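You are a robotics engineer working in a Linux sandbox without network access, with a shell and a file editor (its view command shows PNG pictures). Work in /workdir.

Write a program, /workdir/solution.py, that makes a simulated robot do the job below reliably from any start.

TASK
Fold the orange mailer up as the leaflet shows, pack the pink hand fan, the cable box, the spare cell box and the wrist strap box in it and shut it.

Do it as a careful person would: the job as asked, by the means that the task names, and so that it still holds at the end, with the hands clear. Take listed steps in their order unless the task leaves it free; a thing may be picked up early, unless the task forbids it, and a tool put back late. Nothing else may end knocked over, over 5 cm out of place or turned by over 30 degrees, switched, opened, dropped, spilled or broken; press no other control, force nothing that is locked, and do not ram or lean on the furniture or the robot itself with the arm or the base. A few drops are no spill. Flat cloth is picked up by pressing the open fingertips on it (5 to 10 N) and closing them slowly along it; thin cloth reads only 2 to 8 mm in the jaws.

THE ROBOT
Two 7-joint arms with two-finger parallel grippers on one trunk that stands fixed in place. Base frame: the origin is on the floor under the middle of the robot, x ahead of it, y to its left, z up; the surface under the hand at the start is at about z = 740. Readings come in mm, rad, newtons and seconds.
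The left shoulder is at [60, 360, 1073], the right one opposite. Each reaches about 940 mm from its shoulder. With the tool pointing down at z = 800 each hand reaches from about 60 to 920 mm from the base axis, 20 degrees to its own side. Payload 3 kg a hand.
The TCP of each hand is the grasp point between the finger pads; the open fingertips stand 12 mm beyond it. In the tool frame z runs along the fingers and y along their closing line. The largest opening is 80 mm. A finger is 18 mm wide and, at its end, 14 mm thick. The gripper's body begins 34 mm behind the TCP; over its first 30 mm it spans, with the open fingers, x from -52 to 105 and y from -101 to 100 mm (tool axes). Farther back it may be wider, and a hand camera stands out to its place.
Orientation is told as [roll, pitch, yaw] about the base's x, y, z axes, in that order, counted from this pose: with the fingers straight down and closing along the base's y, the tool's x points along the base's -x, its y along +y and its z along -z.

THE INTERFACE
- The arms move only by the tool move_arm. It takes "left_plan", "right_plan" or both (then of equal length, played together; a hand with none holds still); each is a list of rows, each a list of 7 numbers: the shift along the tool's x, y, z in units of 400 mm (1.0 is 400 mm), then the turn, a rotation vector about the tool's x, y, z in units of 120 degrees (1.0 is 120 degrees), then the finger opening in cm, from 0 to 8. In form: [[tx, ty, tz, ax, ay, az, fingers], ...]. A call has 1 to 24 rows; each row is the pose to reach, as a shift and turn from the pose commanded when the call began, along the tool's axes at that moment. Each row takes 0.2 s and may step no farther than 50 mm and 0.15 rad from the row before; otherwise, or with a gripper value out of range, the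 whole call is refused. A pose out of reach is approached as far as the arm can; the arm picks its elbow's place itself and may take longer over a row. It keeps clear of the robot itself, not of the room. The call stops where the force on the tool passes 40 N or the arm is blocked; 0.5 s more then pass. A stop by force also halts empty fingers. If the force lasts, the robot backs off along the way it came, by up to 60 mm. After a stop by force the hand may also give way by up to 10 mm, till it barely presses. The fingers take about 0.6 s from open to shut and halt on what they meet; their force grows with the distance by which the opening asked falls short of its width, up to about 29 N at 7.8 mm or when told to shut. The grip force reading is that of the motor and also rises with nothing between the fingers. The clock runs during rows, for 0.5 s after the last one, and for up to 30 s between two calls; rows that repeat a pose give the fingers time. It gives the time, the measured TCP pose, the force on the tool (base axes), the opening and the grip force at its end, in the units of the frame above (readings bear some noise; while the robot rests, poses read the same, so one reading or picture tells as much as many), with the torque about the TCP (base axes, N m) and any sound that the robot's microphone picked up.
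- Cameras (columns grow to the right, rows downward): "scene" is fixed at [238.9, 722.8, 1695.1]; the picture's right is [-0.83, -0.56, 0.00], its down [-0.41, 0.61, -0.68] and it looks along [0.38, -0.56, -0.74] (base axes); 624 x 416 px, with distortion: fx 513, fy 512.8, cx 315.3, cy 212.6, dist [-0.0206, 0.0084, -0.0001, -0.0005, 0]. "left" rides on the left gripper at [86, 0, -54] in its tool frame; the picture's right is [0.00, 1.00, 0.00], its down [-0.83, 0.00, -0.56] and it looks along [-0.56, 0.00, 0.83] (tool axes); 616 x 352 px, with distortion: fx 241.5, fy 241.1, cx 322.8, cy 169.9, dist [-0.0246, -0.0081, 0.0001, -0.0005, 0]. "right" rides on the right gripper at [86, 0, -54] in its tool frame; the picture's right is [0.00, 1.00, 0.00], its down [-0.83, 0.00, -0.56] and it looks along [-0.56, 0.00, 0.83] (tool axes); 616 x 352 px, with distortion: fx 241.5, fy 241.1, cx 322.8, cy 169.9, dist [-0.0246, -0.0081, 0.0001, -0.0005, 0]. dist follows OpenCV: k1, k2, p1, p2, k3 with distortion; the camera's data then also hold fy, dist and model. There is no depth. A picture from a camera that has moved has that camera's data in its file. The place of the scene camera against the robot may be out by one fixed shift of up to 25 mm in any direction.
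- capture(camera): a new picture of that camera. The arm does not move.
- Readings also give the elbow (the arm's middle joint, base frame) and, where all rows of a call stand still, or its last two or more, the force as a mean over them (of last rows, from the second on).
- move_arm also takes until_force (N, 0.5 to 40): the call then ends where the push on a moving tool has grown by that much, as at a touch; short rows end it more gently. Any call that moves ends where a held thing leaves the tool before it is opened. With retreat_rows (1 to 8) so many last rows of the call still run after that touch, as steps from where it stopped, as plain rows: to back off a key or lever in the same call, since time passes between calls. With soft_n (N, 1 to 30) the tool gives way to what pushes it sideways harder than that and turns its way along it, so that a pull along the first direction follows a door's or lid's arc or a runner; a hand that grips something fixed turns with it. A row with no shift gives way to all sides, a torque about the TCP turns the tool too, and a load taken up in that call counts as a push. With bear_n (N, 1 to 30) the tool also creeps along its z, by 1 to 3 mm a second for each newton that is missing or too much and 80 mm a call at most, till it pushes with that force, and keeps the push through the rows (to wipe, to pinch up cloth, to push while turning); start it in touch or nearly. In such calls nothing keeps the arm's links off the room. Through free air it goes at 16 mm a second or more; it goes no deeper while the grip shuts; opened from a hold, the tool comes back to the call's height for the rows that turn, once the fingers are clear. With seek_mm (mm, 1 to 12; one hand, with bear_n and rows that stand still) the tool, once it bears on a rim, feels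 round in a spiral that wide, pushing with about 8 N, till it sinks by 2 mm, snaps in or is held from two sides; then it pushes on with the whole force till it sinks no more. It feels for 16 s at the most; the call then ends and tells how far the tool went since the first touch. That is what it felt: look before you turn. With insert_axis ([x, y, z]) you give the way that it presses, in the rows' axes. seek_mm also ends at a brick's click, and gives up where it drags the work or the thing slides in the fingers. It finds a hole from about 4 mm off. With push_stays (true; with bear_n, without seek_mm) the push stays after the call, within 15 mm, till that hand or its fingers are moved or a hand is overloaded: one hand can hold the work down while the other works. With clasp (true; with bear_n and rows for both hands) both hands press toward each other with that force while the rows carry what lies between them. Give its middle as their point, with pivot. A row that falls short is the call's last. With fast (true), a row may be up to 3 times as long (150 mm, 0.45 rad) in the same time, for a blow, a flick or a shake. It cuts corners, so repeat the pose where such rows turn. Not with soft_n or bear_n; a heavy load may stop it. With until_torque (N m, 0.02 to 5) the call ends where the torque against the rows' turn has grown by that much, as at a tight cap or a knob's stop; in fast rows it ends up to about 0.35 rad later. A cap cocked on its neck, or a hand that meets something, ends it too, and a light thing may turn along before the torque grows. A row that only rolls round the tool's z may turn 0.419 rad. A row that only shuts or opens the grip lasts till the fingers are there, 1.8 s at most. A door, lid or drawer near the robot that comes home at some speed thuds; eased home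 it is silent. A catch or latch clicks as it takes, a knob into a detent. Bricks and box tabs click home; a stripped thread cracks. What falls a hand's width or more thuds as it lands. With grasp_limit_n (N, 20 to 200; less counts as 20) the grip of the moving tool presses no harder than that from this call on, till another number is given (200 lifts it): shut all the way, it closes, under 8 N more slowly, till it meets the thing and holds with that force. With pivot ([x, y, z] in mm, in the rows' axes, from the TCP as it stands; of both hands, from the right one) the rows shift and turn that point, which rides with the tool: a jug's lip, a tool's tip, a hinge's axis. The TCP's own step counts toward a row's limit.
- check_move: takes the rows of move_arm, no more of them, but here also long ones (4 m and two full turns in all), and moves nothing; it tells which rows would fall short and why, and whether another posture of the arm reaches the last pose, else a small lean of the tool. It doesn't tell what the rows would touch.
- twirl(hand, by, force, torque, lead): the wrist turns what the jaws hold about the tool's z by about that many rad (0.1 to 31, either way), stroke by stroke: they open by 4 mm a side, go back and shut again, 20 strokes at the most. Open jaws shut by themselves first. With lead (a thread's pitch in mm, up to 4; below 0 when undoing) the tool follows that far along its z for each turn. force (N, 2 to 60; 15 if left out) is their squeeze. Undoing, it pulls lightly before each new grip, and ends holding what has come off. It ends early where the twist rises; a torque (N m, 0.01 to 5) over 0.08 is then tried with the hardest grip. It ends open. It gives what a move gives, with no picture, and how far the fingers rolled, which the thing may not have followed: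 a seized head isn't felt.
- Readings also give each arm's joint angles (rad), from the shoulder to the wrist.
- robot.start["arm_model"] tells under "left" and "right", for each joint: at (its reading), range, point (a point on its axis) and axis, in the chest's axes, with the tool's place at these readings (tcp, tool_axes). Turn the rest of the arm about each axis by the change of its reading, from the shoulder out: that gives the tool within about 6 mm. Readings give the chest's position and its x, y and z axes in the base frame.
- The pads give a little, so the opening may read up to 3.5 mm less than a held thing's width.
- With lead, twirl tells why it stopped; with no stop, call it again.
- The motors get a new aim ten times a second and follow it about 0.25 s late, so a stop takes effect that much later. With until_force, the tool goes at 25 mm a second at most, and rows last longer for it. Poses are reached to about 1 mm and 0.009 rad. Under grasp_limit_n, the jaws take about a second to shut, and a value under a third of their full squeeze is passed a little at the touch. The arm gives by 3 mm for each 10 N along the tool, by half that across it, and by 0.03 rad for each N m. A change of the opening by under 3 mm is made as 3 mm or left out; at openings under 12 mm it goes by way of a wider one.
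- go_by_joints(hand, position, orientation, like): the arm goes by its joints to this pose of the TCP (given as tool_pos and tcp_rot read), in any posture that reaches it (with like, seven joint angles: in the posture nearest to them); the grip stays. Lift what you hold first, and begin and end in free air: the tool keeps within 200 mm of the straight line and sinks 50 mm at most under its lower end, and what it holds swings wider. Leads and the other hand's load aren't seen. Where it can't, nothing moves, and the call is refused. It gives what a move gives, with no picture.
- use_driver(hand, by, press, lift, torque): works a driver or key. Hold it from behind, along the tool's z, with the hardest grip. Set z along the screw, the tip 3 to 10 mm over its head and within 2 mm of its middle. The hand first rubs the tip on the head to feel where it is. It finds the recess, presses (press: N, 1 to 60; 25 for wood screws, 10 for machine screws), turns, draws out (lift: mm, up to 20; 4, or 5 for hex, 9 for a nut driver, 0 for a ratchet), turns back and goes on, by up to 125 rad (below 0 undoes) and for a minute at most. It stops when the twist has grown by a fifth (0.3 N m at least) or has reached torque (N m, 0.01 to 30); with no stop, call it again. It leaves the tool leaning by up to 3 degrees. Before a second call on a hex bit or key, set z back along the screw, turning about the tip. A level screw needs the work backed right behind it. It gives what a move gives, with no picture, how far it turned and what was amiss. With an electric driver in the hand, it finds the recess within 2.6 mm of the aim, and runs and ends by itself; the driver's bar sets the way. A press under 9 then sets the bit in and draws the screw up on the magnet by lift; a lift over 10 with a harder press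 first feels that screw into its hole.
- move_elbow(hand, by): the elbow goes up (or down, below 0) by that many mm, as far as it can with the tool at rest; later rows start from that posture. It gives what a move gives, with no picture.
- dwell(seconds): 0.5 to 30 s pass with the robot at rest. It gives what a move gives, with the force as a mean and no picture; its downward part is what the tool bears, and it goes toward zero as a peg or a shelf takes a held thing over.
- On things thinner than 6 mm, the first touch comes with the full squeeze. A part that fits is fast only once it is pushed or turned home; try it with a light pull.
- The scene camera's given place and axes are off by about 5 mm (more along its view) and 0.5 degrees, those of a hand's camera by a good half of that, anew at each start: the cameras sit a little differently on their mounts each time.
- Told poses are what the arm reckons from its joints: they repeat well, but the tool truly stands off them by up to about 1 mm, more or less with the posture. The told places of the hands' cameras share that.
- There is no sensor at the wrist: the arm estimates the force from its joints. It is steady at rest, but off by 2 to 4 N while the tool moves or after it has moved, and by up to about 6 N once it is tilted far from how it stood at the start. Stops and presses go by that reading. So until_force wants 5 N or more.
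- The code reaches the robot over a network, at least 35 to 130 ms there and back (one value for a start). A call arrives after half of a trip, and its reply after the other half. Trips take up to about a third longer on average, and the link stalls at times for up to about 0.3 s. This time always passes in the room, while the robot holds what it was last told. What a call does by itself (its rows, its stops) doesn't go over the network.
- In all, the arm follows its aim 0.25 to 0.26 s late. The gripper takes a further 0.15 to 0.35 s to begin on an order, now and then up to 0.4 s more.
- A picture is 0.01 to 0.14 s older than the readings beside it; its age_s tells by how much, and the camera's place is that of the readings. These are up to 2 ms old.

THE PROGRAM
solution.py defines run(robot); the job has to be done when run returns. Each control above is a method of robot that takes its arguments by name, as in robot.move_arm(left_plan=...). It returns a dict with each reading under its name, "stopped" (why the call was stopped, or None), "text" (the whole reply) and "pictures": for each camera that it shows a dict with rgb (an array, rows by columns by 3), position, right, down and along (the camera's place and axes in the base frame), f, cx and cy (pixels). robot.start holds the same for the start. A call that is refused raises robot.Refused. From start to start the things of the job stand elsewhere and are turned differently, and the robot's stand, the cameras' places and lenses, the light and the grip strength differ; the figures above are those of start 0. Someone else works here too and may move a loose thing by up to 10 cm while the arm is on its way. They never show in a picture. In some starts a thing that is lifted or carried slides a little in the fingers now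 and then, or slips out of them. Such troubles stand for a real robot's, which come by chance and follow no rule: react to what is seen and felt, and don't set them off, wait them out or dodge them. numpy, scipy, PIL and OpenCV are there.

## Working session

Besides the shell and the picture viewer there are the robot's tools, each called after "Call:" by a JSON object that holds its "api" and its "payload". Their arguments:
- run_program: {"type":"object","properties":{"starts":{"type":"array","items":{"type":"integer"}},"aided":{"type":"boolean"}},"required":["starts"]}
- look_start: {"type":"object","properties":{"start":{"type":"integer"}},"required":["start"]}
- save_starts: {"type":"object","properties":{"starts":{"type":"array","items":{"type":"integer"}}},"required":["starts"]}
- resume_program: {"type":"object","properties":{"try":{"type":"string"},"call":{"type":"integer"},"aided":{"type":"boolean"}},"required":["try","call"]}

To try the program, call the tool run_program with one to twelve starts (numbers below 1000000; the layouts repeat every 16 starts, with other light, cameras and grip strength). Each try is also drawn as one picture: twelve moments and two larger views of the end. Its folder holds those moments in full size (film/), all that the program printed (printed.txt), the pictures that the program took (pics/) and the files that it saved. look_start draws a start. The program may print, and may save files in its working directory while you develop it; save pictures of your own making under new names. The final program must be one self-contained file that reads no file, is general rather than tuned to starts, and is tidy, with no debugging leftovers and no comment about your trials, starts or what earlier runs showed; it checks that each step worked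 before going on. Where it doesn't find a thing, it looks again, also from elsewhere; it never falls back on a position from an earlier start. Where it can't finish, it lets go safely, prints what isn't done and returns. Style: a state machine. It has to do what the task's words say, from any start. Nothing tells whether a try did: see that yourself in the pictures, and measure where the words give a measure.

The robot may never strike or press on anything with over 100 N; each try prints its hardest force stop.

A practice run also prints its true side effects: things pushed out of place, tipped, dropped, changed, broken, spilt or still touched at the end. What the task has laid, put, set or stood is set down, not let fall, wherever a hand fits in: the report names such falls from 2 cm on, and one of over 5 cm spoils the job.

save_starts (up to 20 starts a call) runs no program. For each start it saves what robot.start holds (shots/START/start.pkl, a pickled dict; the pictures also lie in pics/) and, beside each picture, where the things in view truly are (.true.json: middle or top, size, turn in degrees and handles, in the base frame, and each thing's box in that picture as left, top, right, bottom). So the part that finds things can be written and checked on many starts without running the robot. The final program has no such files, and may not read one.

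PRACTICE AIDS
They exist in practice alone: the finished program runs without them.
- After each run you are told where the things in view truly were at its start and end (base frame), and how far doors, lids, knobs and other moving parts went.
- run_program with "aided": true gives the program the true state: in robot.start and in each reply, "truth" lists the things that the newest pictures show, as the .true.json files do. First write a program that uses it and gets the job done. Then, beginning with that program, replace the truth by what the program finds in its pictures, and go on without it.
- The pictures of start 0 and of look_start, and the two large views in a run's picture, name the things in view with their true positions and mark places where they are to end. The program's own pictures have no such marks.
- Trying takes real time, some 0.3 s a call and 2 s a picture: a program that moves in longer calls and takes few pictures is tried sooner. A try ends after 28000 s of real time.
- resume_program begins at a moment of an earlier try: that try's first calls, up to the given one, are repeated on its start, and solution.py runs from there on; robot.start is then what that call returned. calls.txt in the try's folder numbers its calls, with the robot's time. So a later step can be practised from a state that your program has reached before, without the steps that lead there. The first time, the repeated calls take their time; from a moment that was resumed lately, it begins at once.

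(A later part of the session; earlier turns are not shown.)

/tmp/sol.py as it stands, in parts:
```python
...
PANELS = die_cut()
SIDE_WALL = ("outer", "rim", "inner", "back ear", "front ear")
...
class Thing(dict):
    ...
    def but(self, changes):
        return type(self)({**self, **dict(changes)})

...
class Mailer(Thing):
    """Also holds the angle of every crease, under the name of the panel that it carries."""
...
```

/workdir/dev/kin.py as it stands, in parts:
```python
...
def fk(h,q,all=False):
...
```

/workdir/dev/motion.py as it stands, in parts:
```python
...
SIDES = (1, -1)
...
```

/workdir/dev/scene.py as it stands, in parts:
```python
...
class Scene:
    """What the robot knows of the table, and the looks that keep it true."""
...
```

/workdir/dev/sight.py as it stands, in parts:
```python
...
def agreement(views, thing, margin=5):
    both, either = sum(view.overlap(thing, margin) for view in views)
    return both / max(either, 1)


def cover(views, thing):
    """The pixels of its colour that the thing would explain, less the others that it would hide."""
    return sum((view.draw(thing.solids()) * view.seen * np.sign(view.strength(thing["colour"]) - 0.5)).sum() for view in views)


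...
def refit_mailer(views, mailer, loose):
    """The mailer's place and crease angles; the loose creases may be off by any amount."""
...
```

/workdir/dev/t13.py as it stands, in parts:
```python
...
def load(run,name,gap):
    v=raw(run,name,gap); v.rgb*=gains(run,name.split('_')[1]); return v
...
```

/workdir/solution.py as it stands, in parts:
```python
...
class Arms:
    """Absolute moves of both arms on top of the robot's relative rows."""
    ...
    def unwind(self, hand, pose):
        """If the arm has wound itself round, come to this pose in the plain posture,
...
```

View /workdir/v/p.png

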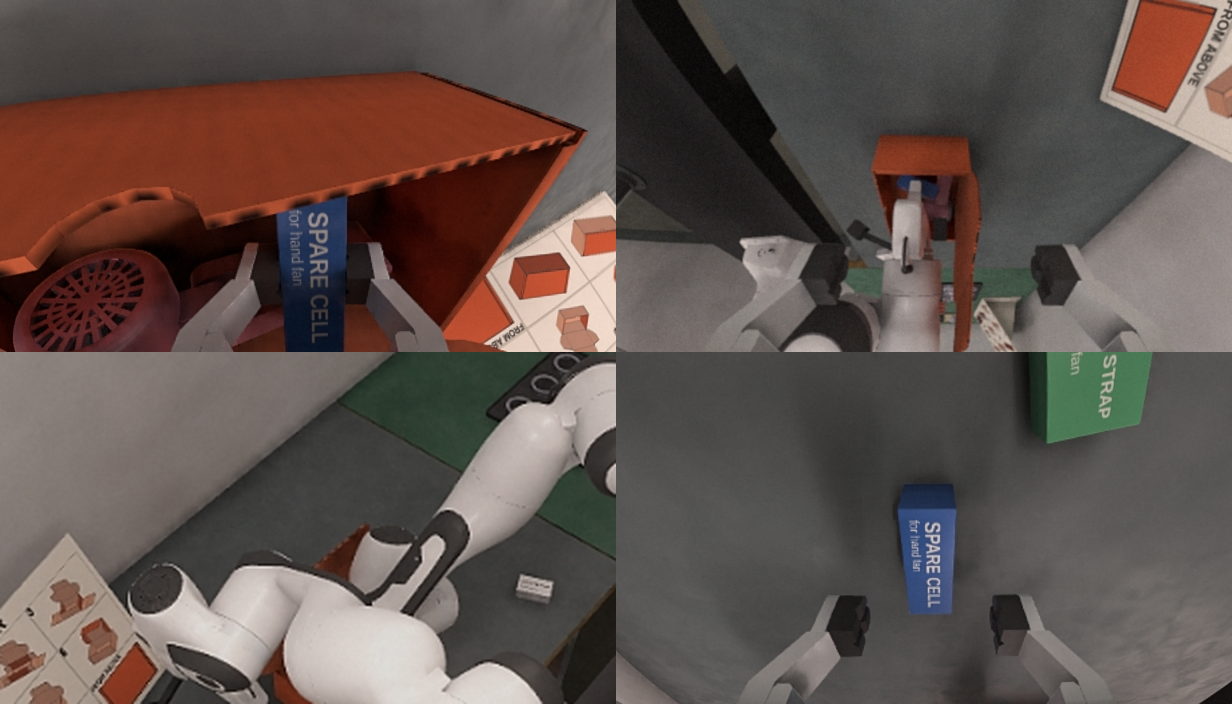

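```bash
cd /workdir && cat dev/shots.py dev/t16.py && sed -n 1,280p dev/sight.py
```

```text
import pickle,glob,cv2,numpy as np
def shots(run):
    A=pickle.load(open(f'/workdir/runs/{run}/aims.pkl','rb')); out=[]
    for f in sorted(glob.glob(f'/workdir/runs/{run}/shot*.pkl')):
        p=pickle.load(open(f,'rb')); p['n']=int(f[-7:-4]); p['aim']=A[max(k for k in A if k<=p['n'])]; out.append(p)
    return out
def sheet(ims,cols,sc=1,out='/workdir/v/m.png'):
    ims=[cv2.resize(i,None,fx=sc,fy=sc,interpolation=cv2.INTER_AREA) for i in ims]
    while len(ims)%cols: ims.append(ims[0]*0)
    cv2.imwrite(out,np.vstack([np.hstack(ims[k:k+cols]) for k in range(0,len(ims),cols)])[...,::-1])
from sight import *
NAMES={'hand fan':'pink hand fan'}
TN={'front':'front wall','back':'back wall','lid':'lid','tuck':'tuck flap'}
for s,w in ((1,'right'),(-1,'left')):
    TN.update({('front ear',s):w+' front ear',('back ear',s):w+' back ear',('wing',s):w+' lid wing',('outer',s):w+' outer wall',('rim',s):w+' wall top',('inner',s):w+' inner wall'})
def true_mailer(T):
    m=T['orange mailer']; M=Mailer({n:0.0 for n in PANELS},colour='orange',x=m['centre'][0],y=m['centre'][1],yaw=m['yaw'])
    for k,n in TN.items():
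        if 'orange mailer '+n in T: M[k]=T['orange mailer '+n]['now']
    return M
def fine_mailer(T):
    "pose from all flat panel centres"
    M=true_mailer(T); loc={'front':(0,-106.5),'back':(0,106.5),'lid':(0,211.35)}
    for s in SIDES: loc.update({('outer',s):(s*150.8,0),('rim',s):(s*191.7,0),('inner',s):(s*232.2,0)})
    A=[(0,0)];B=[T['orange mailer']['centre'][:2]]
    for k,v in loc.items():
        if 'orange mailer '+TN[k] in T: A.append(v); B.append(T['orange mailer '+TN[k]]['centre'][:2])
    A=np.array(A)@[1,1j]; B=np.array(B)@[1,1j]; r=((B-B.mean())*np.conj(A-A.mean())).sum(); r/=abs(r); t=B.mean()-r*A.mean()
    return M.but(dict(x=t.real,y=t.imag,yaw=np.degrees(np.angle(r))))
def view(p,mounts):
    h=p['cam']; return View(p,Pose(*p['aim'][h]),mounts[h])
def overlay(v,things):
    im=np.ascontiguousarray((v.rgb*(0.5+0.5*v.seen[...,None])).astype(np.uint8))
    for t in things:
        if t is None: continue
        for px in map(v.project,t.solids()): cv2.polylines(im,[np.round(px[hull(px)]*8).astype(np.int32)],True,(255,255,0),1,cv2.LINE_AA,3)
    return im
def G(p):
    import os,t13; return 1 if os.environ.get('NOWB') else t13.gains(p['run'],p['cam'])
def views(run,pred=lambda p:True):
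    out=[]
    for f in sorted(glob.glob(f'/workdir/runs/{run}/view*.pkl')):
        p=pickle.load(open(f,'rb')); p['n']=int(f.split('view')[-1][:-4]); p['run']=f.split('/')[-2]
        if pred(p): p['rgb']=cv2.imdecode(p['png'],1); p['v']=View(p,Pose(*p['tool']),p['mount']); p['M']=Mailer(p['mailer']); out.append(p); p['v'].rgb*=G(p)
    return out
"margins of the last look inside"
import glob
from t13 import *
from fold import upright,OUT
from shots import sheet,overlay
from collections import defaultdict
S=defaultdict(list); low=[]; gate=[]
for d in sorted(glob.glob('/workdir/runs/0[789]*')+glob.glob('/workdir/runs/06[6-9]*')):
    fs=[]
    for f in sorted(glob.glob(d+'/pics/*right.json'),key=lambda f:int(f.split('/')[-1].split('_')[0])):
        j=json.load(open(f)); p=j['position']; a=j['along']
        if abs(p[2]-946)<4 and abs(a[2]+0.83)<0.02 and abs(a[0])<0.15 and abs(p[1])<230: fs.append(f)
    if len(fs)<4 or d.endswith(('081_start133','081_start2003')): continue
    run=d.split('/')[-1]; v=load(run,fs[-1].split('/')[-1][:-5],80)
    yaw=np.degrees(np.arctan2(-v.axes[1,2],-v.axes[0,2])); o=v.position-turn(UP,yaw)@vec(101,-50,0); frame=Frame(o[0],o[1],yaw)
    for name in GOODS:
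        g=find_good([v],GOODS[name].but({'z':CARD}),lambda p:(np.abs(frame.local(p)[:2])<(105,68)).all(),whole=False,least=0.1)
        a=agreement([v],g,9) if g else 0; S[name].append((a,*(frame.local(g.frame().origin)[:2] if g else (0,0)))); low.append((a,run,name,overlay(v,[g])[10:300,190:500]))
        if g and 'cable' in name:
            m=v.draw([g.solids()[0][4:]])>0; gate.append((round(float(np.median(v.rgb.min(2)[m]/v.rgb.max(2)[m])),3),run))
    for k,absent in ((0,list(GOODS)[1:]),(1,list(GOODS)[1:]),(2,list(GOODS)[2:])):
        if k and len(fs)!=4 or k==1: continue
        v=load(run,fs[k//2].split('/')[-1][:-5],80)
        for name in absent:
            g=find_good([v],GOODS[name].but({'z':CARD}),lambda p:(np.abs(frame.local(p)[:2])<(105,68)).all(),whole=False,least=0.1)
            if g: print('false',run,name,round(agreement([v],g,9),2))
for k,v in S.items(): v=np.array(v); print(k,len(v),np.percentile(v[:,0],[0,5,50]).round(2),v[:,1:].min(0).round(),v[:,1:].max(0).round())
print(sorted(gate)[:6],sorted(gate)[len(gate)//2])
low.sort(key=lambda t:t[0]); print([(round(float(t[0]),2),*t[1:3]) for t in low[:8]]); sheet([t[3] for t in low[:8]],4)
import cv2
from scipy import ndimage
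from model import *
# ---------------------------------------------------------------- seeing

ANGLE_SPREAD = 20.0                          # how far a crease may be off its guess, degrees
TABLE_GREY = vec(0.95, 1.0, 1.015)


def hull(pixels):
    return cv2.convexHull(pixels.astype(np.float32), returnPoints=False).ravel()


def sample(image, pixels, outside=0.0, order=1):
    return ndimage.map_coordinates(image, [pixels[..., 1], pixels[..., 0]], order=order, cval=outside)


class View:
    """An undistorted picture of a hand camera, with the hand's own parts masked."""

    def __init__(self, picture, tool, mount):
        self.focal, self.centre = vec(picture["f"], picture["fy"]), vec(picture["cx"], picture["cy"])
        lens = np.vstack([np.column_stack([np.diag(self.focal), self.centre]), UP])
        rgb = cv2.undistort(np.ascontiguousarray(picture["rgb"]), lens, np.array(picture["dist"]))
        self.rgb = cv2.GaussianBlur(rgb.astype(np.float32), (0, 0), 0.7)
        self.position = np.array(picture["position"], float)
        self.axes = np.column_stack([picture[name] for name in ("right", "down", "along")])
        self.mount, self.tints = mount, {}
        half = tool.gap / 2
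        finger = vec((half - 5, 17), (half + 20, 17), (half + 36, -34), (half - 12, -34))
        parts = [slab(finger * (s, 1), -14, 14)[:, [2, 0, 1]] for s in SIDES]
        parts.append(slab(rectangle(-25, 25, -150, 150), -50, -30))
        self.seen = 1 - self.draw([part @ tool.R.T + tool.p for part in parts])

    def project(self, points):
        local = ((points - self.position) @ self.axes - self.mount[:3]) @ cv2.Rodrigues(np.radians(self.mount[3:]))[0]
        return local[..., :2] / np.maximum(local[..., 2:], 10) * self.focal + self.centre

    def on_plane(self, pixel, height):
        ray = self.axes @ np.r_[(pixel - self.centre) / self.focal, 1]
        return self.position + ray * (TABLE_Z + height - self.position[2]) / min(ray[2], -1e-3)

    def draw(self, solids):
        image = np.zeros(self.rgb.shape[:2], np.float32)
        for pixels in map(self.project, solids):
            cv2.fillConvexPoly(image, np.round(pixels[hull(pixels)] * 8).astype(np.int32), 1.0, shift=3)
        return image

    def ignore(self, things):
        self.seen = self.seen * (1 - self.draw([solid for thing in things for solid in thing.solids()]))
        return self

    def centred(self, thing, spot):
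        """The thing, shifted so that the middle of its outline is seen at the spot."""
        rows, columns = np.nonzero(self.draw(thing.solids()) * self.seen)
        if not len(rows):
            return thing
        return thing.moved(spot - self.on_plane(vec(columns.mean(), rows.mean()), spot[2] - TABLE_Z))

    def shows(self, thing):
        return sample(self.seen, self.project(np.vstack(thing.solids()))).min() > 0.5

    def white_balance(self):
        """The channel gains that would take the camera's colour cast off the table."""
        x, y = np.mgrid[420:720:5, -450:450:5]
        pixels = self.project(np.dstack([x, y, np.full(x.shape, TABLE_Z)]))
        colours = np.dstack([sample(c, pixels) for c in cv2.split(self.rgb)])[sample(self.seen, pixels) > 0.9]
        greys = np.vstack([colours[colours.min(1) > 0.65 * colours.max(1)], TABLE_GREY])
        return np.clip(TABLE_GREY / np.median(greys / greys[:, 1:2], 0), 0.88, 1.12)

    def tint(self, colour):
        """About 1 where a pixel has that colour and 0 on the grey table."""
        if colour not in self.tints:
            r, g, b = cv2.split(self.rgb)
            if colour == "pale":
                least = self.rgb.min(2)
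                value = (least / (cv2.medianBlur(least.astype(np.uint8), 151) + 1.0) - 1) / 0.8 * (b > 0.85 * g)
            elif colour == "white":          # print is filled in, and less brightness will do in the shade
                value = self.tint("pale") * (self.rgb.min(2) > 0.8 * self.rgb.max(2))
                value = cv2.morphologyEx(value, cv2.MORPH_CLOSE, np.ones((7, 7)))
                value /= np.maximum(cv2.dilate(value, np.ones((5, 5))), 0.7)
            else:
                more, less, grey, full, gate = {"orange": (r, g, -0.03, 0.29, b < 0.97 * g),
                                                "pink": (r, g, -0.04, 0.18, b > 0.92 * g),
                                                "blue": (b, r, 0.05, 0.27, b > g),
                                                "green": (g, r, 0.03, 0.23, g > b)}[colour]
                value = ((more - less) / (more + less + 40) - grey) / (full - grey) * gate
            self.tints[colour] = np.clip(value, 0, 1).astype(np.float32)
        return self.tints[colour]

    def strength(self, colour):
        """Like tint, but print and gloss count as part of the goods."""
        return self.tint(colour) if colour in ("orange", "white") else np.maximum(self.tint(colour), self.tint("pale"))

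    def overlap(self, thing, margin=5):
        """Pixels where the thing is expected and its colour is seen, and where either is."""
        expected = self.draw(thing.solids())
        found = (self.strength(thing["colour"]) > 0.5) * cv2.dilate(expected, np.ones((2 * margin + 1,) * 2))
        return vec((expected * found * self.seen).sum(), (np.maximum(expected, found) * self.seen).sum())

    def match_outline(self, thing, search):
        """Pair points on the thing's expected outline with the edges of its colour nearby.
        Returns a function from the thing's corners to the weighted misses in pixels."""
        solids = thing.solids()
        corners = np.vstack(solids)
        ends, start = [], 0
        for pixels in map(self.project, solids):
            ring = hull(pixels)
            for i, j in zip(ring, np.roll(ring, -1)):
                count = min(int(np.linalg.norm(pixels[j] - pixels[i]) / 4), 40)
                ends += [(start + i, start + j, (k + 0.5) / count) for k in range(count)]
            start += len(pixels)
        i, j, t = np.array(ends).reshape(-1, 3).T
        i, j, t = i.astype(int), j.astype(int), t[:, None]
        along = self.project(corners[j]) - self.project(corners[i])
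        outward = along[:, ::-1] * (1, -1) / np.linalg.norm(along, axis=1, keepdims=True)
        expected = self.project(corners[i] * (1 - t) + corners[j] * t)
        steps = np.arange(-search - 1, search + 2)
        lines = expected[:, None] + steps[:, None] * outward[:, None]
        level = sample(self.strength(thing["colour"]), lines) - 0.5
        falls = (level[:, :-1] > 0) & (level[:, 1:] <= 0)
        offsets = np.where(falls, steps[:-1] + level[:, :-1] / np.maximum(-np.diff(level), 1e-6), np.inf)
        offset = offsets[np.arange(len(i)), np.abs(offsets).argmin(1)]
        use = (np.isfinite(offset) & (sample(self.seen, lines).min(1) > 0.9)
               & (sample(self.draw(solids), expected + 3 * outward) < 0.1))
        # Upright faces are often too dark to tell, so edges on the table count less.
        weight = np.where(np.minimum(corners[i, 2], corners[j, 2]) > TABLE_Z + 1, 1.0, 0.4)
        i, j, t, outward, weight = i[use], j[use], t[use], outward[use], weight[use]
        edge = expected[use] + offset[use, None] * outward
        return lambda c: weight * ((self.project(c[i] * (1 - t) + c[j] * t) - edge) * outward).sum(1)


def agreement(views, thing, margin=5):
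    both, either = sum(view.overlap(thing, margin) for view in views)
    return both / max(either, 1)


def cover(views, thing):
    """The pixels of its colour that the thing would explain, less the others that it would hide."""
    return sum((view.draw(thing.solids()) * view.seen * np.sign(view.strength(thing["colour"]) - 0.5)).sum() for view in views)


def fit(views, thing, names=PLACE, mounts=(), searches=(12, 8, 5, 3, 3)):
    """Refine the named figures of a thing, and the given camera mounts, from its outline."""
    spread = np.r_[np.full(len(names), ANGLE_SPREAD), np.tile([3, 3, 3, 0.4, 0.4, 0.4], len(mounts))]
    guess = np.r_[[thing[name] for name in names], np.zeros(6 * len(mounts))]

    def adopt(values):
        for mount, part in zip(mounts, values[len(names):].reshape(-1, 6)):
            mount[:] = part
        return thing.but(zip(names, values))

    def misses(values):
        corners = np.vstack(adopt(values).solids())
        return np.concatenate([match(corners) for match in matches])

    values = guess.copy()
    for search in searches:
        matches = [view.match_outline(adopt(values), search) for view in views]
        miss = misses(values)
        slope = np.column_stack([misses(values + step) - miss for step in 0.01 * np.eye(len(values))]) / 0.01
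        change = np.zeros(len(values))
        for _ in range(4):
            weighted = slope.T / (1 + ((miss + slope @ change) / (search / 4)) ** 2)
            change = np.linalg.solve(weighted @ slope + np.diag(spread ** -2),
                                     (guess - values) / spread ** 2 - weighted @ miss)
        values += change
    return adopt(values)


def search_place(views, mailer, radius, spin):
    """The place near the mailer's last one at which most of it falls on orange pixels."""
    points = np.array([0.85 * c + 0.15 * corners.mean(0) for corners in mailer.shape() for c in corners[len(corners) // 2:]])
    steps = np.arange(-radius, radius + 1, 14.0)
    shifts = np.stack(np.meshgrid(steps, steps, [0.0]), -1).reshape(-1, 1, 3)
    images = [cv2.blur(view.strength("orange") - 0.5, (7, 7)) * view.seen for view in views]
    found = []
    for yaw in mailer["yaw"] + np.arange(-spin, spin + 1, 5.0):
        placed = mailer.but({"yaw": yaw}).frame().point(points) + shifts
        score = sum(sample(image, view.project(placed), order=0).sum(1) for view, image in zip(views, images))
        dx, dy, _ = shifts[score.argmax(), 0]
        found.append(mailer.but(zip(PLACE, (mailer["x"] + dx, mailer["y"] + dy, yaw))))
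    return max(found, key=lambda candidate: agreement(views, candidate, 30))


def find_good(views, good, plausible, whole=True, least=0.65):
    """The best match for one of the goods, in any posture, at a plausible spot; else None."""
    found = []
    size = np.ptp(np.vstack(good.postures()[0].shape()), axis=0)
    for view in views:
        blobs = (view.tint(good["colour"]) * view.seen > 0.5).astype(np.uint8)
        blobs = cv2.morphologyEx(blobs, cv2.MORPH_OPEN, np.ones((3, 3)))
        _, _, stats, middles = cv2.connectedComponentsWithStats(cv2.morphologyEx(blobs, cv2.MORPH_CLOSE, np.ones((5, 5))))
        for area, middle in zip(stats[1:, cv2.CC_STAT_AREA], middles[1:]):
            spot = view.on_plane(middle, size[2] / 2)
            scale = view.focal[0] / ((spot - view.position) @ view.axes[:, 2])
            if not (0.2 < area / (size[0] * size[1] * scale ** 2) < 3.5 and plausible(spot)):
                continue
            for rank, posture in enumerate(good.postures()):
                turned = [view.centred(posture.but(zip(PLACE, (*spot[:2], yaw))), spot) for yaw in range(0, good.period, 20)]
                best = fit([view], max(turned, key=lambda t: view.overlap(t, 0)[0]), searches=(int(25 * scale) + 3, 6, 3))
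                best = fit(views, best, searches=(4, 3))
                scores = sorted((agreement([v], best, round(8 * scale)) for v in views if v.shows(best) or not whole),
                                reverse=True)
                if scores and scores[0] > least and plausible(best.frame().origin):
                    found.append((sum(scores[:2]) * (0.96 if rank else 1) * (1 if view.shows(best) else 0.85), best))
    return max(found, key=lambda pair: pair[0], default=(0, None))[1]


class Ground:
    """A map of the table: its front edge and the distance to the nearest foreign thing."""

    CELL, CORNER, SHAPE = 5.0, vec(150, -750), (200, 300)

    def __init__(self, views, things):
        cells = np.stack(np.indices(self.SHAPE), -1) * self.CELL + self.CORNER
        points = np.dstack([cells, np.full(self.SHAPE, TABLE_Z)])
        middle = np.abs(cells - (570, -50)).max(2, where=[True, False], initial=0) < 150
        bare, other = np.zeros((2, *self.SHAPE), bool)
        for view in views:
            hidden = cv2.dilate(view.draw([solid for thing in things for solid in thing.solids()]), np.ones((9, 9)))
            pixels = view.project(points)
            seen = sample(view.seen * (1 - hidden), pixels) > 0.9
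            r, g, b = (np.log(sample(cv2.blur(c, (3, 3)), pixels) + 5) for c in cv2.split(view.rgb))
            shade = np.dstack([r - g, b - g, g])
            off = shade - np.median(shade[seen & middle & (np.abs(cells[..., 1]) < 480)], 0)
            grey = np.linalg.norm(off / (0.1, 0.07, 0.55), axis=2) < 1
            bare |= seen & grey
            other |= seen & ~grey
        bare = ndimage.binary_opening(bare, iterations=2)
        parts, _ = ndimage.label(bare)
        bare = np.isin(parts, parts[middle & bare])
        first = bare.argmax(0)
        sighted = bare.any(0) & other[first - 2, np.arange(self.SHAPE[1])]
        self.edge = self.CORNER[0] + self.CELL * np.median(first[sighted])
        past_edge = cells[..., 0] > self.edge + 20
        self.span = cells[0, (bare & past_edge & (cells[..., 0] < self.edge + 400)).sum(0) > 8, 1][[0, -1]]
        on_table = past_edge & (cells[..., 1] > self.span[0] + 15) & (cells[..., 1] < self.span[1] - 15)
        taken = ndimage.binary_opening(other & ~bare & on_table, iterations=2)
        self.covered = ndimage.binary_closing(taken, iterations=3)
        taken = np.maximum.accumulate(taken, 0)          # what is behind a thing is not known
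        rim = cells[taken & ~ndimage.binary_erosion(taken, border_value=1)][::2]
        self.obstacles = np.column_stack([rim, np.full(len(rim), TABLE_Z + 150)])
        self.distance = ndimage.distance_transform_edt(~taken) * self.CELL

    def bears(self, point):
        return self.edge - 10 < point[0] < 920 and self.span[0] - 10 < point[1] < self.span[1] + 10

    def look_up(self, grid, points):
        return sample(grid, ((np.atleast_2d(points)[:, :2] - self.CORNER) / self.CELL)[:, ::-1], order=0)

    def is_covered(self, point):
        return self.look_up(self.covered, point)[0]

    def is_free(self, points, room):
        """Whether all points lie on the table with that much room around them."""
        x, y, _ = points.T
        return (x.min() > self.edge + room and self.span[0] + room / 2 < y.min() and y.max() < self.span[1] - room / 2
                and self.look_up(self.distance, points).min() > room)


def refit_mailer(views, mailer, loose):
    """The mailer's place and crease angles; the loose creases may be off by any amount."""
    mailer = fit(views, mailer, searches=(12, 8))
    for name in loose:
        likely = mailer[name]
        mailer = max((mailer.but({name: angle}) for angle in (likely, *range(1, 122, 12))),
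                     key=lambda m: cover(views, m) * (1 - abs(m[name] - likely) / 20000))
    mailer = fit(views, mailer, (*PLACE, *(name for name in PANELS if mailer[name])), searches=(8, 5, 3, 3))
    return mailer.but({"lid": max(mailer["lid"], -5)})


def locate_mailer(views, mailer, expected):
    """The mailer after a piece of work; expected holds the angles that the work should have left."""
    fits = [refit_mailer(views, mailer.but(expected), expected)]
    if agreement(views, fits[0], 30) < 0.93:
        bent = [name for name in PANELS if mailer[name] or name in expected]
        guesses = mailer, search_place(views, mailer, 126, 40), search_place(views, mailer.but(expected), 126, 40)
        fits += [refit_mailer(views, guess, bent) for guess in guesses]
    return max(fits, key=lambda candidate: cover(views, candidate) * (1 if candidate is fits[0] else 0.99))
```

```bash
cd /workdir && cat dev/t13.py; python - <<'P'
import json,glob,numpy as np
for f in sorted(glob.glob('runs/088_start8008/pics/*.json'),key=lambda f:int(f.split('/')[-1].split('_')[0])):
    n=int(f.split('/')[-1].split('_')[0])
    if 385<n<460: j=json.load(open(f)); print(f.split('/')[-1],np.round(j['position']),np.round(j['along'],2))
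P
```

```text
import sys,json,cv2,numpy as np
from sight import *
import glob,functools
@functools.cache
def gains(run,cam):
    f=min(glob.glob(f'/workdir/runs/{run}/pics/*{cam}.json'),key=lambda f:int(f.split('/')[-1].split('_')[0]) or 999)
    return raw(run,f.split('/')[-1][:-5],80).white_balance()
def load(run,name,gap):
    v=raw(run,name,gap); v.rgb*=gains(run,name.split('_')[1]); return v
def raw(run,name,gap):
    f=f'/workdir/runs/{run}/pics/{name}'; j=json.load(open(f+'.json')); j['rgb']=cv2.imread(f+'.png')[...,::-1]
    C=np.column_stack([j[n] for n in('right','down','along')]); T=np.array([[0,1,0],[-.829,0,-.559],[-.559,0,.829]]).T
    R=C@T.T; p=np.array(j['position'])-R@vec(86,0,-54)
    return View(j,Pose(p,R,gap),np.zeros(6))
if __name__=='__main__':
  rows=[]
  for run,names,pl in (('081_start133',('437_right','439_right'),(493,-457,6)),('081_start2003',('448_right','450_right'),(391,-333,174))):
    for n in names:
        v=load(run,n,64); g=GOODS['cable box'].but(zip(PLACE,pl)); f=fit([v],g,searches=(8,5,3,3))
        print(run,n,'true',round(agreement([v],g,10),2),'fit',[round(f[k],1) for k in PLACE],round(agreement([v],f,10),2))
        im=v.rgb[...,::-1].astype(np.uint8).copy(); t=cv2.cvtColor((v.tint('white')*255).astype(np.uint8),cv2.COLOR_GRAY2BGR)
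        px=v.project(f.solids()[0]); cv2.polylines(t,[px[hull(px)].astype(np.int32)],True,(0,0,255))
        c=v.project(vec(pl[0],pl[1],760)).astype(int); print('  box',v.rgb[c[1]-12,c[0]-16],'table',v.rgb[c[1]-60,c[0]])
        rows.append(np.hstack([im[80:,170:480],t[80:,170:480]]))
  cv2.imwrite('/workdir/v/m.png',np.vstack([np.hstack(rows[:2]),np.hstack(rows[2:])]))
392_left.json [440.  65. 946.] [ 0.   -0.56 -0.83]
395_right.json [ 401. -439. 1041.] [ 0.    0.76 -0.65]
396_left.json [ 401.  364. 1041.] [-0.   -0.76 -0.65]
399_right.json [ 510. -438. 1041.] [-0.    0.76 -0.65]
400_left.json [ 511.  364. 1041.] [-0.   -0.76 -0.66]
407_right.json [ 439. -138.  946.] [ 0.01  0.56 -0.83]
410_right.json [ 399. -438. 1042.] [ 0.    0.76 -0.66]
411_left.json [ 400.  364. 1041.] [-0.   -0.76 -0.65]
416_right.json [ 510. -438. 1042.] [-0.    0.76 -0.65]
417_left.json [ 510.  364. 1042.] [-0.   -0.76 -0.66]
421_right.json [ 642. -462.  904.] [-0.04  0.56 -0.83]
423_right.json [ 640. -462.  850.] [-0.04  0.56 -0.83]
441_right.json [ 400. -440. 1041.] [-0.    0.76 -0.65]
442_left.json [ 400.  364. 1041.] [-0.   -0.76 -0.66]
446_right.json [ 510. -440. 1041.] [-0.    0.76 -0.65]
447_left.json [ 510.  364. 1042.] [-0.   -0.76 -0.66]
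451_right.json [ 426. -110.  946.] [ 0.02  0.56 -0.83]
454_right.json [ 304. -379. 1136.] [ 0.56  0.   -0.83]
455_left.json [ 303.  304. 1136.] [ 0.56 -0.   -0.83]
457_right.json [ 510. -440. 1042.] [ 0.    0.76 -0.66]
458_left.json [ 510.  364. 1042.] [-0.   -0.76 -0.65]
```

```bash
cd /workdir && cat > dev/t24.py <<'E'
"believed mailer place at each look, from the camera places"
import json,glob,sys,numpy as np
for d in sorted(sum((glob.glob(f'/workdir/runs/{p}*') for p in sys.argv[1:]),[])):
    J=[(int(f.split('/')[-1].split('_')[0]),json.load(open(f))) for f in glob.glob(d+'/pics/*.json')]; J.sort(key=lambda t:t[0]); o=[];last=None
    for (n,a),(m,b) in zip(J,J[1:]):
        if m==n+1 and abs(a['along'][1]-.76)<.02 and abs(b['along'][1]+.76)<.02:
            y=round((a['position'][1]+b['position'][1])/2)
            if last is None or abs(y-last)>2: o.append(f'{n}:{y}'); last=y
    print(d.split('/')[-1],' '.join(o))
E
python dev/t24.py 087 088 089
```

```text
087_start201 6:0 16:-110 132:-106 146:-110 184:-50 210:-47 363:-50
087_start202 6:0 16:36 57:11 98:20
087_start203 6:1 42:-91 58:-20 96:0 182:3 413:6
087_start204 5:0 17:15 59:-79 145:0 245:3
087_start205 6:0 16:-110 232:-10 445:-15
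087_start206 6:0 16:-28 59:-50 120:-30 184:-27
087_start207 6:0 17:-110 123:-59
087_start208 6:-1 16:-23 57:-20 117:10
087_start212 6:-1 17:-111 145:-70 379:-73
087_start213 6:0 16:-110 78:-80 104:-83 138:-30 358:-33
088_start16004 6:-1 17:-110 228:-70 458:-74
088_start16005 6:0 16:-109 79:-50 168:-10 265:-7 495:-10
088_start16009 6:-1 16:-110 127:-50 386:-53
088_start16012 6:0 17:15 57:-50 138:0 227:3 422:0 473:3
088_start16013 6:0 16:-110 119:-30 218:-27
088_start16015 6:0 16:-109 115:-49 152:-39 270:-36
088_start8001 6:0 16:-8 89:40 125:10 301:7 364:3
088_start8002 6:0 16:-3 81:40 116:20 348:17
088_start8003 6:0 17:-70 58:10 96:-10
088_start8006 6:0 16:-46 109:-20 151:-17 165:0
088_start8007 6:0 16:-16 82:0 413:-3
088_start8008 6:0 16:-9 59:-20 100:-40 190:-37 464:-9
089_start16012 6:0 17:15 59:-50 141:0 425:3
089_start201 6:0 16:-110 128:-107 144:-110 182:-50 208:-46
089_start8008 6:0 16:-10 59:-20 98:-10 218:-7
```

```bash
cd /workdir && python - <<'P'
from PIL import Image
d='runs/088_start8008/pics/'
m=Image.new('RGB',(1232,704))
for i,n in enumerate(('416_right','417_left','446_right','447_left')): m.paste(Image.open(d+n+'.png'),(i%2*616,i//2*352))
m.save('v/p.png')
P
```

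```text
(no output)
```

View /workdir/v/p.png

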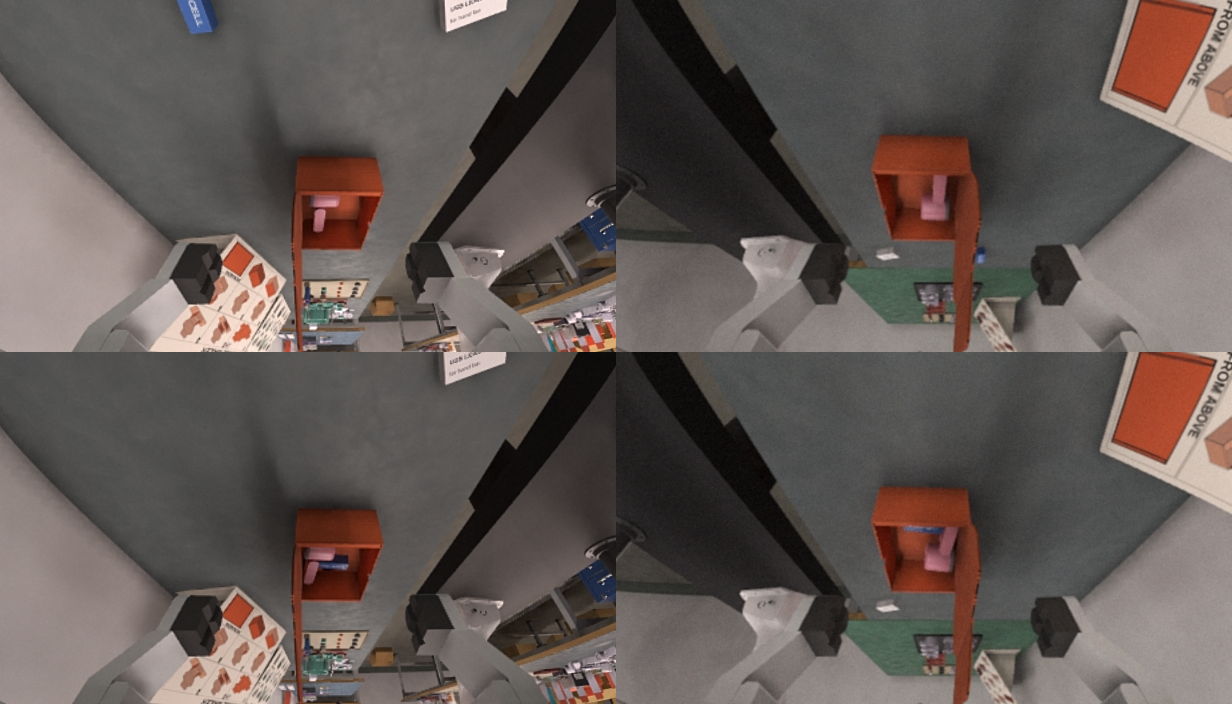

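```bash
cd /workdir && cat > dev/t25.py <<'E'
from t13 import *
run='088_start8008'; d='/workdir/runs/'+run
J=[(int(f.split('/')[-1].split('_')[0]),f.split('/')[-1][:-5],json.load(open(f))) for f in glob.glob(d+'/pics/*.json')]; J.sort(key=lambda t:t[0])
M=Mailer(dict.fromkeys(PANELS,0.0),colour='orange',x=490,y=-37,yaw=-90); M.update({(n,s):90 for n in SIDE_WALL for s in SIDES},front=89,back=90,lid=1,tuck=5)
P=[(n,a,b) for (n,a,ja),(m,b,jb) in zip(J,J[1:]) if m==n+1 and abs(ja['along'][1]-.76)<.02 and abs(jb['along'][1]+.76)<.02 and 330<n<450]
print([p[0] for p in P])
for (n,a,b),(m,c,e) in zip(P[::2],P[1::2]):
    V=[load(run,k,80) for k in (a,b,c,e)]; o=f'{n} '
    for y in (-37,-10):
        f=refit_mailer(V,M.but({'y':y}),{}); o+=f" | from {y}: {f['x']:.0f},{f['y']:.0f},{f['yaw']:.1f} agree {agreement(V,f,30):.3f} cover {cover(V,f):.0f}"
    print(o)
E
cd dev && python t25.py
```

```text
[342, 347, 365, 370, 395, 399, 410, 416, 441, 446]
342  | from -37: 496,-40,-88.9 agree 0.920 cover 40337 | from -10: 496,-40,-88.9 agree 0.919 cover 40279
365  | from -37: 496,-39,-88.7 agree 0.920 cover 40194 | from -10: 496,-39,-88.7 agree 0.919 cover 40142
395  | from -37: 496,-39,-88.9 agree 0.850 cover 33670 | from -10: 496,-39,-88.8 agree 0.850 cover 33671
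410  | from -37: 492,-39,-91.6 agree 0.754 cover 26546 | from -10: 487,-12,-90.5 agree 0.732 cover 25141
441  | from -37: 485,-12,-90.4 agree 0.797 cover 27678 | from -10: 485,-12,-90.3 agree 0.795 cover 27510
```

```bash
cd /workdir/dev && cat >> t25.py <<'E'
for n,a,b in P[4:]:
    V=[load(run,k,80) for k in (a,b)]; o=f'pair {n} '
    for y in (-37,-10):
        f=refit_mailer(V,M.but({'y':y}),{}); o+=f" | from {y}: {f['x']:.0f},{f['y']:.0f},{f['yaw']:.1f} agree {agreement(V,f,30):.3f}"
    print(o)
E
python t25.py | tail -6; sed -n 355,372p ../runs/088_start8008/calls.txt | tr '\n' ';'
```

```text
pair 395  | from -37: 495,-39,-88.6 agree 0.867 | from -10: 495,-39,-88.5 agree 0.867
pair 399  | from -37: 495,-39,-88.9 agree 0.841 | from -10: 495,-39,-88.9 agree 0.841
pair 410  | from -37: 495,-39,-88.6 agree 0.854 | from -10: 495,-39,-88.6 agree 0.854
pair 416  | from -37: 485,-11,-90.3 agree 0.829 | from -10: 485,-11,-90.3 agree 0.829
pair 441  | from -37: 487,-15,-91.9 agree 0.805 | from -10: 487,-15,-92.0 agree 0.806
pair 446  | from -37: 485,-12,-90.3 agree 0.794 | from -10: 485,-11,-90.3 agree 0.794
355 652.4 s move_arm;356 655.0 s move_arm;357 657.8 s move_arm;358 659.5 s move_arm;359 660.5 s move_arm;360 663.7 s move_arm;361 663.7 s capture;362 665.8 s move_arm;363 667.2 s move_arm;364 667.3 s capture;365 667.3 s capture;366 668.5 s move_arm;367 673.0 s go_by_joints;368 673.9 s move_arm;369 674.0 s capture;370 674.0 s capture;371 679.3 s move_arm;372 680.5 s move_arm;
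```

```bash
cd /workdir && cat dev/kin.py dev/shape.py && cat > dev/t26.py <<'E'
"how far do the joint moves swing the tool (straight in joint space)"
import glob,re,numpy as np,kin
out=[]
for d in sorted(glob.glob('/workdir/runs/07[6-9]*')+glob.glob('/workdir/runs/089*')):
    try: C=[l.split() for l in open(d+'/calls.txt')]; J={int(l.split()[0]):[np.array(eval(a)) for a in re.findall(r'\[.*?\]',l)] for l in open(d+'/joints.txt')}
    except OSError: continue
    L={int(l.split()[0]):l for l in open(d+'/log.txt') if l[0].isdigit()}
    for a,b in zip(C,C[1:]):
        n=int(b[0])
        if b[3]=='go_by_joints' and n in J:
            p=J[max(k for k in J if k<n)]; i=int(np.abs(J[n][1]-p[1]).max()>np.abs(J[n][0]-p[0]).max()); h=('left','right')[i]
            P=np.array([kin.fk(h,p[i]+(J[n][i]-p[i])*t)[0] for t in np.linspace(0,1,21)]); D=P-P[0]; k=np.linalg.norm(D,axis=1).argmax()
            out.append((np.linalg.norm(D[k]),d.split('/')[-1],n,h,round(float(b[1])-float(a[1]),1),D[k].round().tolist(),p[i].tolist(),re.findall(r'M\[.*?t\d',L.get(n,'')+L.get(n+1,''))))
out.sort(key=lambda t:-t[0]); print(len(out),np.percentile([o[0] for o in out],[50,80,90,95]).round())
for o in out[:22]: print(*o[1:])
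E
cd dev && python t26.py
```

```text
import numpy as np,pickle
from scipy.spatial.transform import Rotation
from scipy.optimize import least_squares
S=pickle.load(open('/workdir/shots/1/start.pkl','rb'))
def fk(h,q,all=False):
    m=S['arm_model'][h]; R=np.eye(3); t=np.zeros(3); P=[]
    for p,ax,at,a in zip(np.array(m['point']),np.array(m['axis']),m['at'],q):
        P.append(R@p+t)
        Q=Rotation.from_rotvec(ax*(a-at)).as_matrix()
        t=t+R@(p-Q@p); R=R@Q
    c=np.array([0,0,1073.])
    out=R@np.array(m['tcp'])+t+c,R@np.array(m['tool_axes']).T
    return out+(np.array(P)+c,) if all else out
def ik(h,p,R,like,w=(0.01,0.001,1,0.001,0.01,0.001,0.001)):
    m=S['arm_model'][h]; lo,hi=np.array(m['range']).T
    def f(q):
        a,B=fk(h,q); return np.r_[(a-p),200*Rotation.from_matrix(B@R.T).as_rotvec(),(q-like)*np.array(w)]
    r=least_squares(f,np.clip(like,lo+.01,hi-.01),bounds=(lo,hi)); return r.x,np.linalg.norm(r.fun[:6])
import numpy as np, itertools
# tool-frame boxes (lo,hi)
def parts(gap):
    g=gap/2
    return {'f+':((-9,g,-10),(9,g+16,12)),'f-':((-9,-g-16,-10),(9,-g,12)),'F+':((-10,g,-34),(10,g+26,-10)),'F-':((-10,-g-26,-34),(10,-g,-10)),
     'body':((-22,-101,-60),(22,101,-34)),'Body':((-31,-101,-105),(31,101,-60)),'block':((-52,-18,-85),(-30,18,-45)),'cam':((75,-16,-77),(105,16,-47)),'stalk':((30,-8,-85),(75,8,-60)),
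     'wrist':((-48,-48,-290),(48,48,-105)),'pilot':((-28,-100,-155),(28,100,-125))}
def pts(lo,hi):
    ax=[np.linspace(a,b,max(2,int((b-a)/14)+2)) for a,b in zip(lo,hi)]
    P=np.array(list(itertools.product(*ax))); on=((P==lo)|(P==hi)).sum(1)
    return P[on>=2]
_c={}
def cloud(gap):
    gap=int(round(gap/5)*5)
    if gap not in _c:
        L=[(n,pts(np.array(a,float),np.array(b,float))) for n,(a,b) in parts(gap).items()]
        _c[gap]=(np.vstack([p for _,p in L]),np.concatenate([[n]*len(p) for n,p in L]))
    return _c[gap]
def sdf(P,lo,hi):
    d=np.maximum(np.asarray(lo)-P,P-np.asarray(hi))
    return np.linalg.norm(np.maximum(d,0),axis=-1)+np.minimum(d.max(-1),0)
def between(a,b):
    best=(1e9,'')
    if np.linalg.norm(a.p-b.p)>450: return best
    for u,v,f in ((a,b,0),(b,a,1)):
        P,N=cloud(u.gap); Q=(P@u.R.T+u.p-v.p)@v.R
        for n,(lo,hi) in parts(v.gap).items():
            d=sdf(Q,lo,hi); i=d.argmin()
            if d[i]<best[0]: best=(d[i],f"{n}/{N[i]}" if f else f"{N[i]}/{n}")
    return best
def lowest(a):
    P,N=cloud(a.gap); z=(P@a.R.T+a.p)[:,2]-740; z[np.char.startswith(N,'f')|np.char.startswith(N,'F')]=1e3
    return z.min(),N[z.argmin()]
550 [  5.  47. 159. 178.]
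077_start104 32 left 4.3 [-112.0, -27.0, -192.0] [-1.66, 1.14, 1.85, 2.48, -0.9, 1.2, -0.79] []
089_start8008 33 left 4.5 [-112.0, -28.0, -190.0] [-1.66, 1.14, 1.84, 2.47, -0.9, 1.2, -0.79] []
077_start94 54 right 4.5 [-107.0, 32.0, -189.0] [-1.76, 1.11, 1.85, 2.48, -0.86, 1.2, -0.9] []
076_start94 54 right 4.5 [-107.0, 31.0, -189.0] [-1.75, 1.11, 1.85, 2.48, -0.86, 1.2, -0.9] []
079_start111 440 right 5.2 [-105.0, 38.0, -189.0] [-1.8, 1.12, 1.85, 2.47, -0.86, 1.23, -0.94] []
079_start110 33 right 4.7 [-106.0, 29.0, -188.0] [-1.75, 1.11, 1.85, 2.48, -0.87, 1.2, -0.89] []
077_start94 474 right 4.5 [-97.0, 28.0, -186.0] [-1.81, 1.02, 1.86, 2.48, -0.78, 1.14, -0.98] []
079_start119 392 right 4.1 [-88.0, 17.0, -178.0] [-1.77, 0.93, 1.87, 2.49, -0.72, 1.06, -0.95] []
076_start87 408 right 4.4 [-88.0, 18.0, -177.0] [-1.77, 0.94, 1.87, 2.49, -0.73, 1.08, -0.95] []
076_start86 449 right 4.3 [-87.0, 26.0, -176.0] [-1.59, 1.0, 1.78, 2.37, -0.82, 1.13, -0.88] []
077_start104 361 right 4.5 [-84.0, 26.0, -174.0] [-1.73, 0.97, 1.81, 2.42, -0.76, 1.12, -0.99] []
077_start109 361 right 4.8 [-81.0, 25.0, -175.0] [-1.71, 0.95, 1.8, 2.4, -0.75, 1.1, -0.99] []
079_start118 434 right 4.0 [-82.0, 21.0, -173.0] [-1.63, 0.97, 1.8, 2.4, -0.78, 1.11, -0.9] []
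077_start95 448 right 4.9 [-77.0, 23.0, -171.0] [-1.93, 0.89, 1.88, 2.49, -0.66, 1.09, -1.14] []
077_start95 153 right 4.6 [-78.0, 25.0, -170.0] [-1.94, 0.87, 1.88, 2.49, -0.64, 1.07, -1.15] []
076_start87 351 right 4.4 [-78.0, 11.0, -171.0] [-1.81, 0.86, 1.89, 2.5, -0.65, 1.03, -1.01] []
079_start117 361 right 4.9 [-77.0, 25.0, -169.0] [-1.72, 0.92, 1.8, 2.4, -0.73, 1.09, -1.0] []
077_start108 405 right 4.1 [-77.0, 15.0, -169.0] [-1.67, 0.89, 1.82, 2.43, -0.71, 1.05, -0.94] []
077_start94 387 right 5.1 [-76.0, 16.0, -169.0] [-1.9, 0.84, 1.9, 2.51, -0.62, 1.03, -1.09] []
079_start116 554 right 4.9 [-77.0, 20.0, -168.0] [-1.91, 0.87, 1.88, 2.49, -0.65, 1.07, -1.12] []
079_start116 295 left 4.0 [-76.0, -1.0, -169.0] [-1.61, 0.84, 1.87, 2.49, -0.68, 0.97, -0.82] []
076_start80 426 right 3.9 [-75.0, 15.0, -168.0] [-1.65, 0.87, 1.8, 2.4, -0.7, 1.04, -0.96] []
```

```bash
cd /workdir && cat > dev/t27.py <<'E'
"true moves of the mailer of over 6 mm outside of slides"
import glob,re,numpy as np
N=0
for d in sorted(glob.glob('/workdir/runs/0[6-7]*')+glob.glob('/workdir/runs/089*')):
    try: L=open(d+'/log.txt').read().split('\n'); C={int(l.split()[0]):l.split() for l in open(d+'/calls.txt')}
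    except OSError: continue
    last=None; st=''; prev=''; N+=1
    for l in L:
        if l.startswith('## ') and 'FAIL' not in l: pst,st=st,l[3:]
        m=re.search(r'M\[(.*?)\](-?\d+)',l)
        if m:
            p=np.array(eval(m.group(1)))[:2]; n=int(l.split()[0]); first=prev.startswith('##')
            if last is not None and np.linalg.norm(p-last)>9 and 'move_mailer' not in (pst if first else st):
                g=[(k,round(float(C[k][1])-float(C[k-1][1]),1)) for k in range(n-7,n) if k in C and k-1 in C and C[k][3]=='go_by_joints']
                print(d.split('/')[-1],n,'2nd pair after' if first else 'in',pst if first else st,(p-last).tolist(),g)
            last=p
        prev=l
print(N)
E
python dev/t27.py
```

```text
062_start25 66 in 60 raise_flap(tuck) t=112 [7, -32] []
068_start57 492 in 474 shut(1) t=878 [-21, -1] []
068_start57 493 in 474 shut(1) t=878 [35, 0] []
072_start64 472 2nd pair after 455 shut(-1) t=853 [-10, 3] []
072_start64 487 2nd pair after 471 recover t=902 [2, -87] [(483, 0.9)]
077_start98 535 in 517 shut(-1) t=954 [-18, 0] []
077_start98 536 in 517 shut(-1) t=954 [25, 0] []
079_start112 220 in 218 recover t=428 [-1, -10] []
079_start112 223 in 218 recover t=428 [0, 18] []
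079_start112 254 in 249 recover t=477 [3, 17] []
079_start113 217 in 215 recover t=427 [0, -10] []
079_start113 219 in 215 recover t=427 [0, 20] []
079_start114 241 in 238 recover t=471 [1, 12] []
079_start114 271 in 267 recover t=523 [0, 12] []
85
```

```bash
cd /workdir && cat > dev/probe_unwind.py <<'E'
import sys
sys.path.insert(0,'/workdir/dev')
from scene import *
def run(robot):
    arms=Arms(robot); scene=Scene(arms)
    def show(tag):
        r=arms.reading; c=robot.capture(camera='left')
        print(tag,np.round(r['right_tool_pos']),r['right_joint angles'],[(t['centre'],t['yaw']) for t in c['truth'] if t['name']=='orange mailer'],[l[:200] for l in r['text'].split('\n') if not l.startswith(('left','right','chest'))])
    show('before')
    arms.unwind('right',arms.aim['right'])
    show('after')
E
cp dev/probe_unwind.py solution.py
```

```text
(no output)
```

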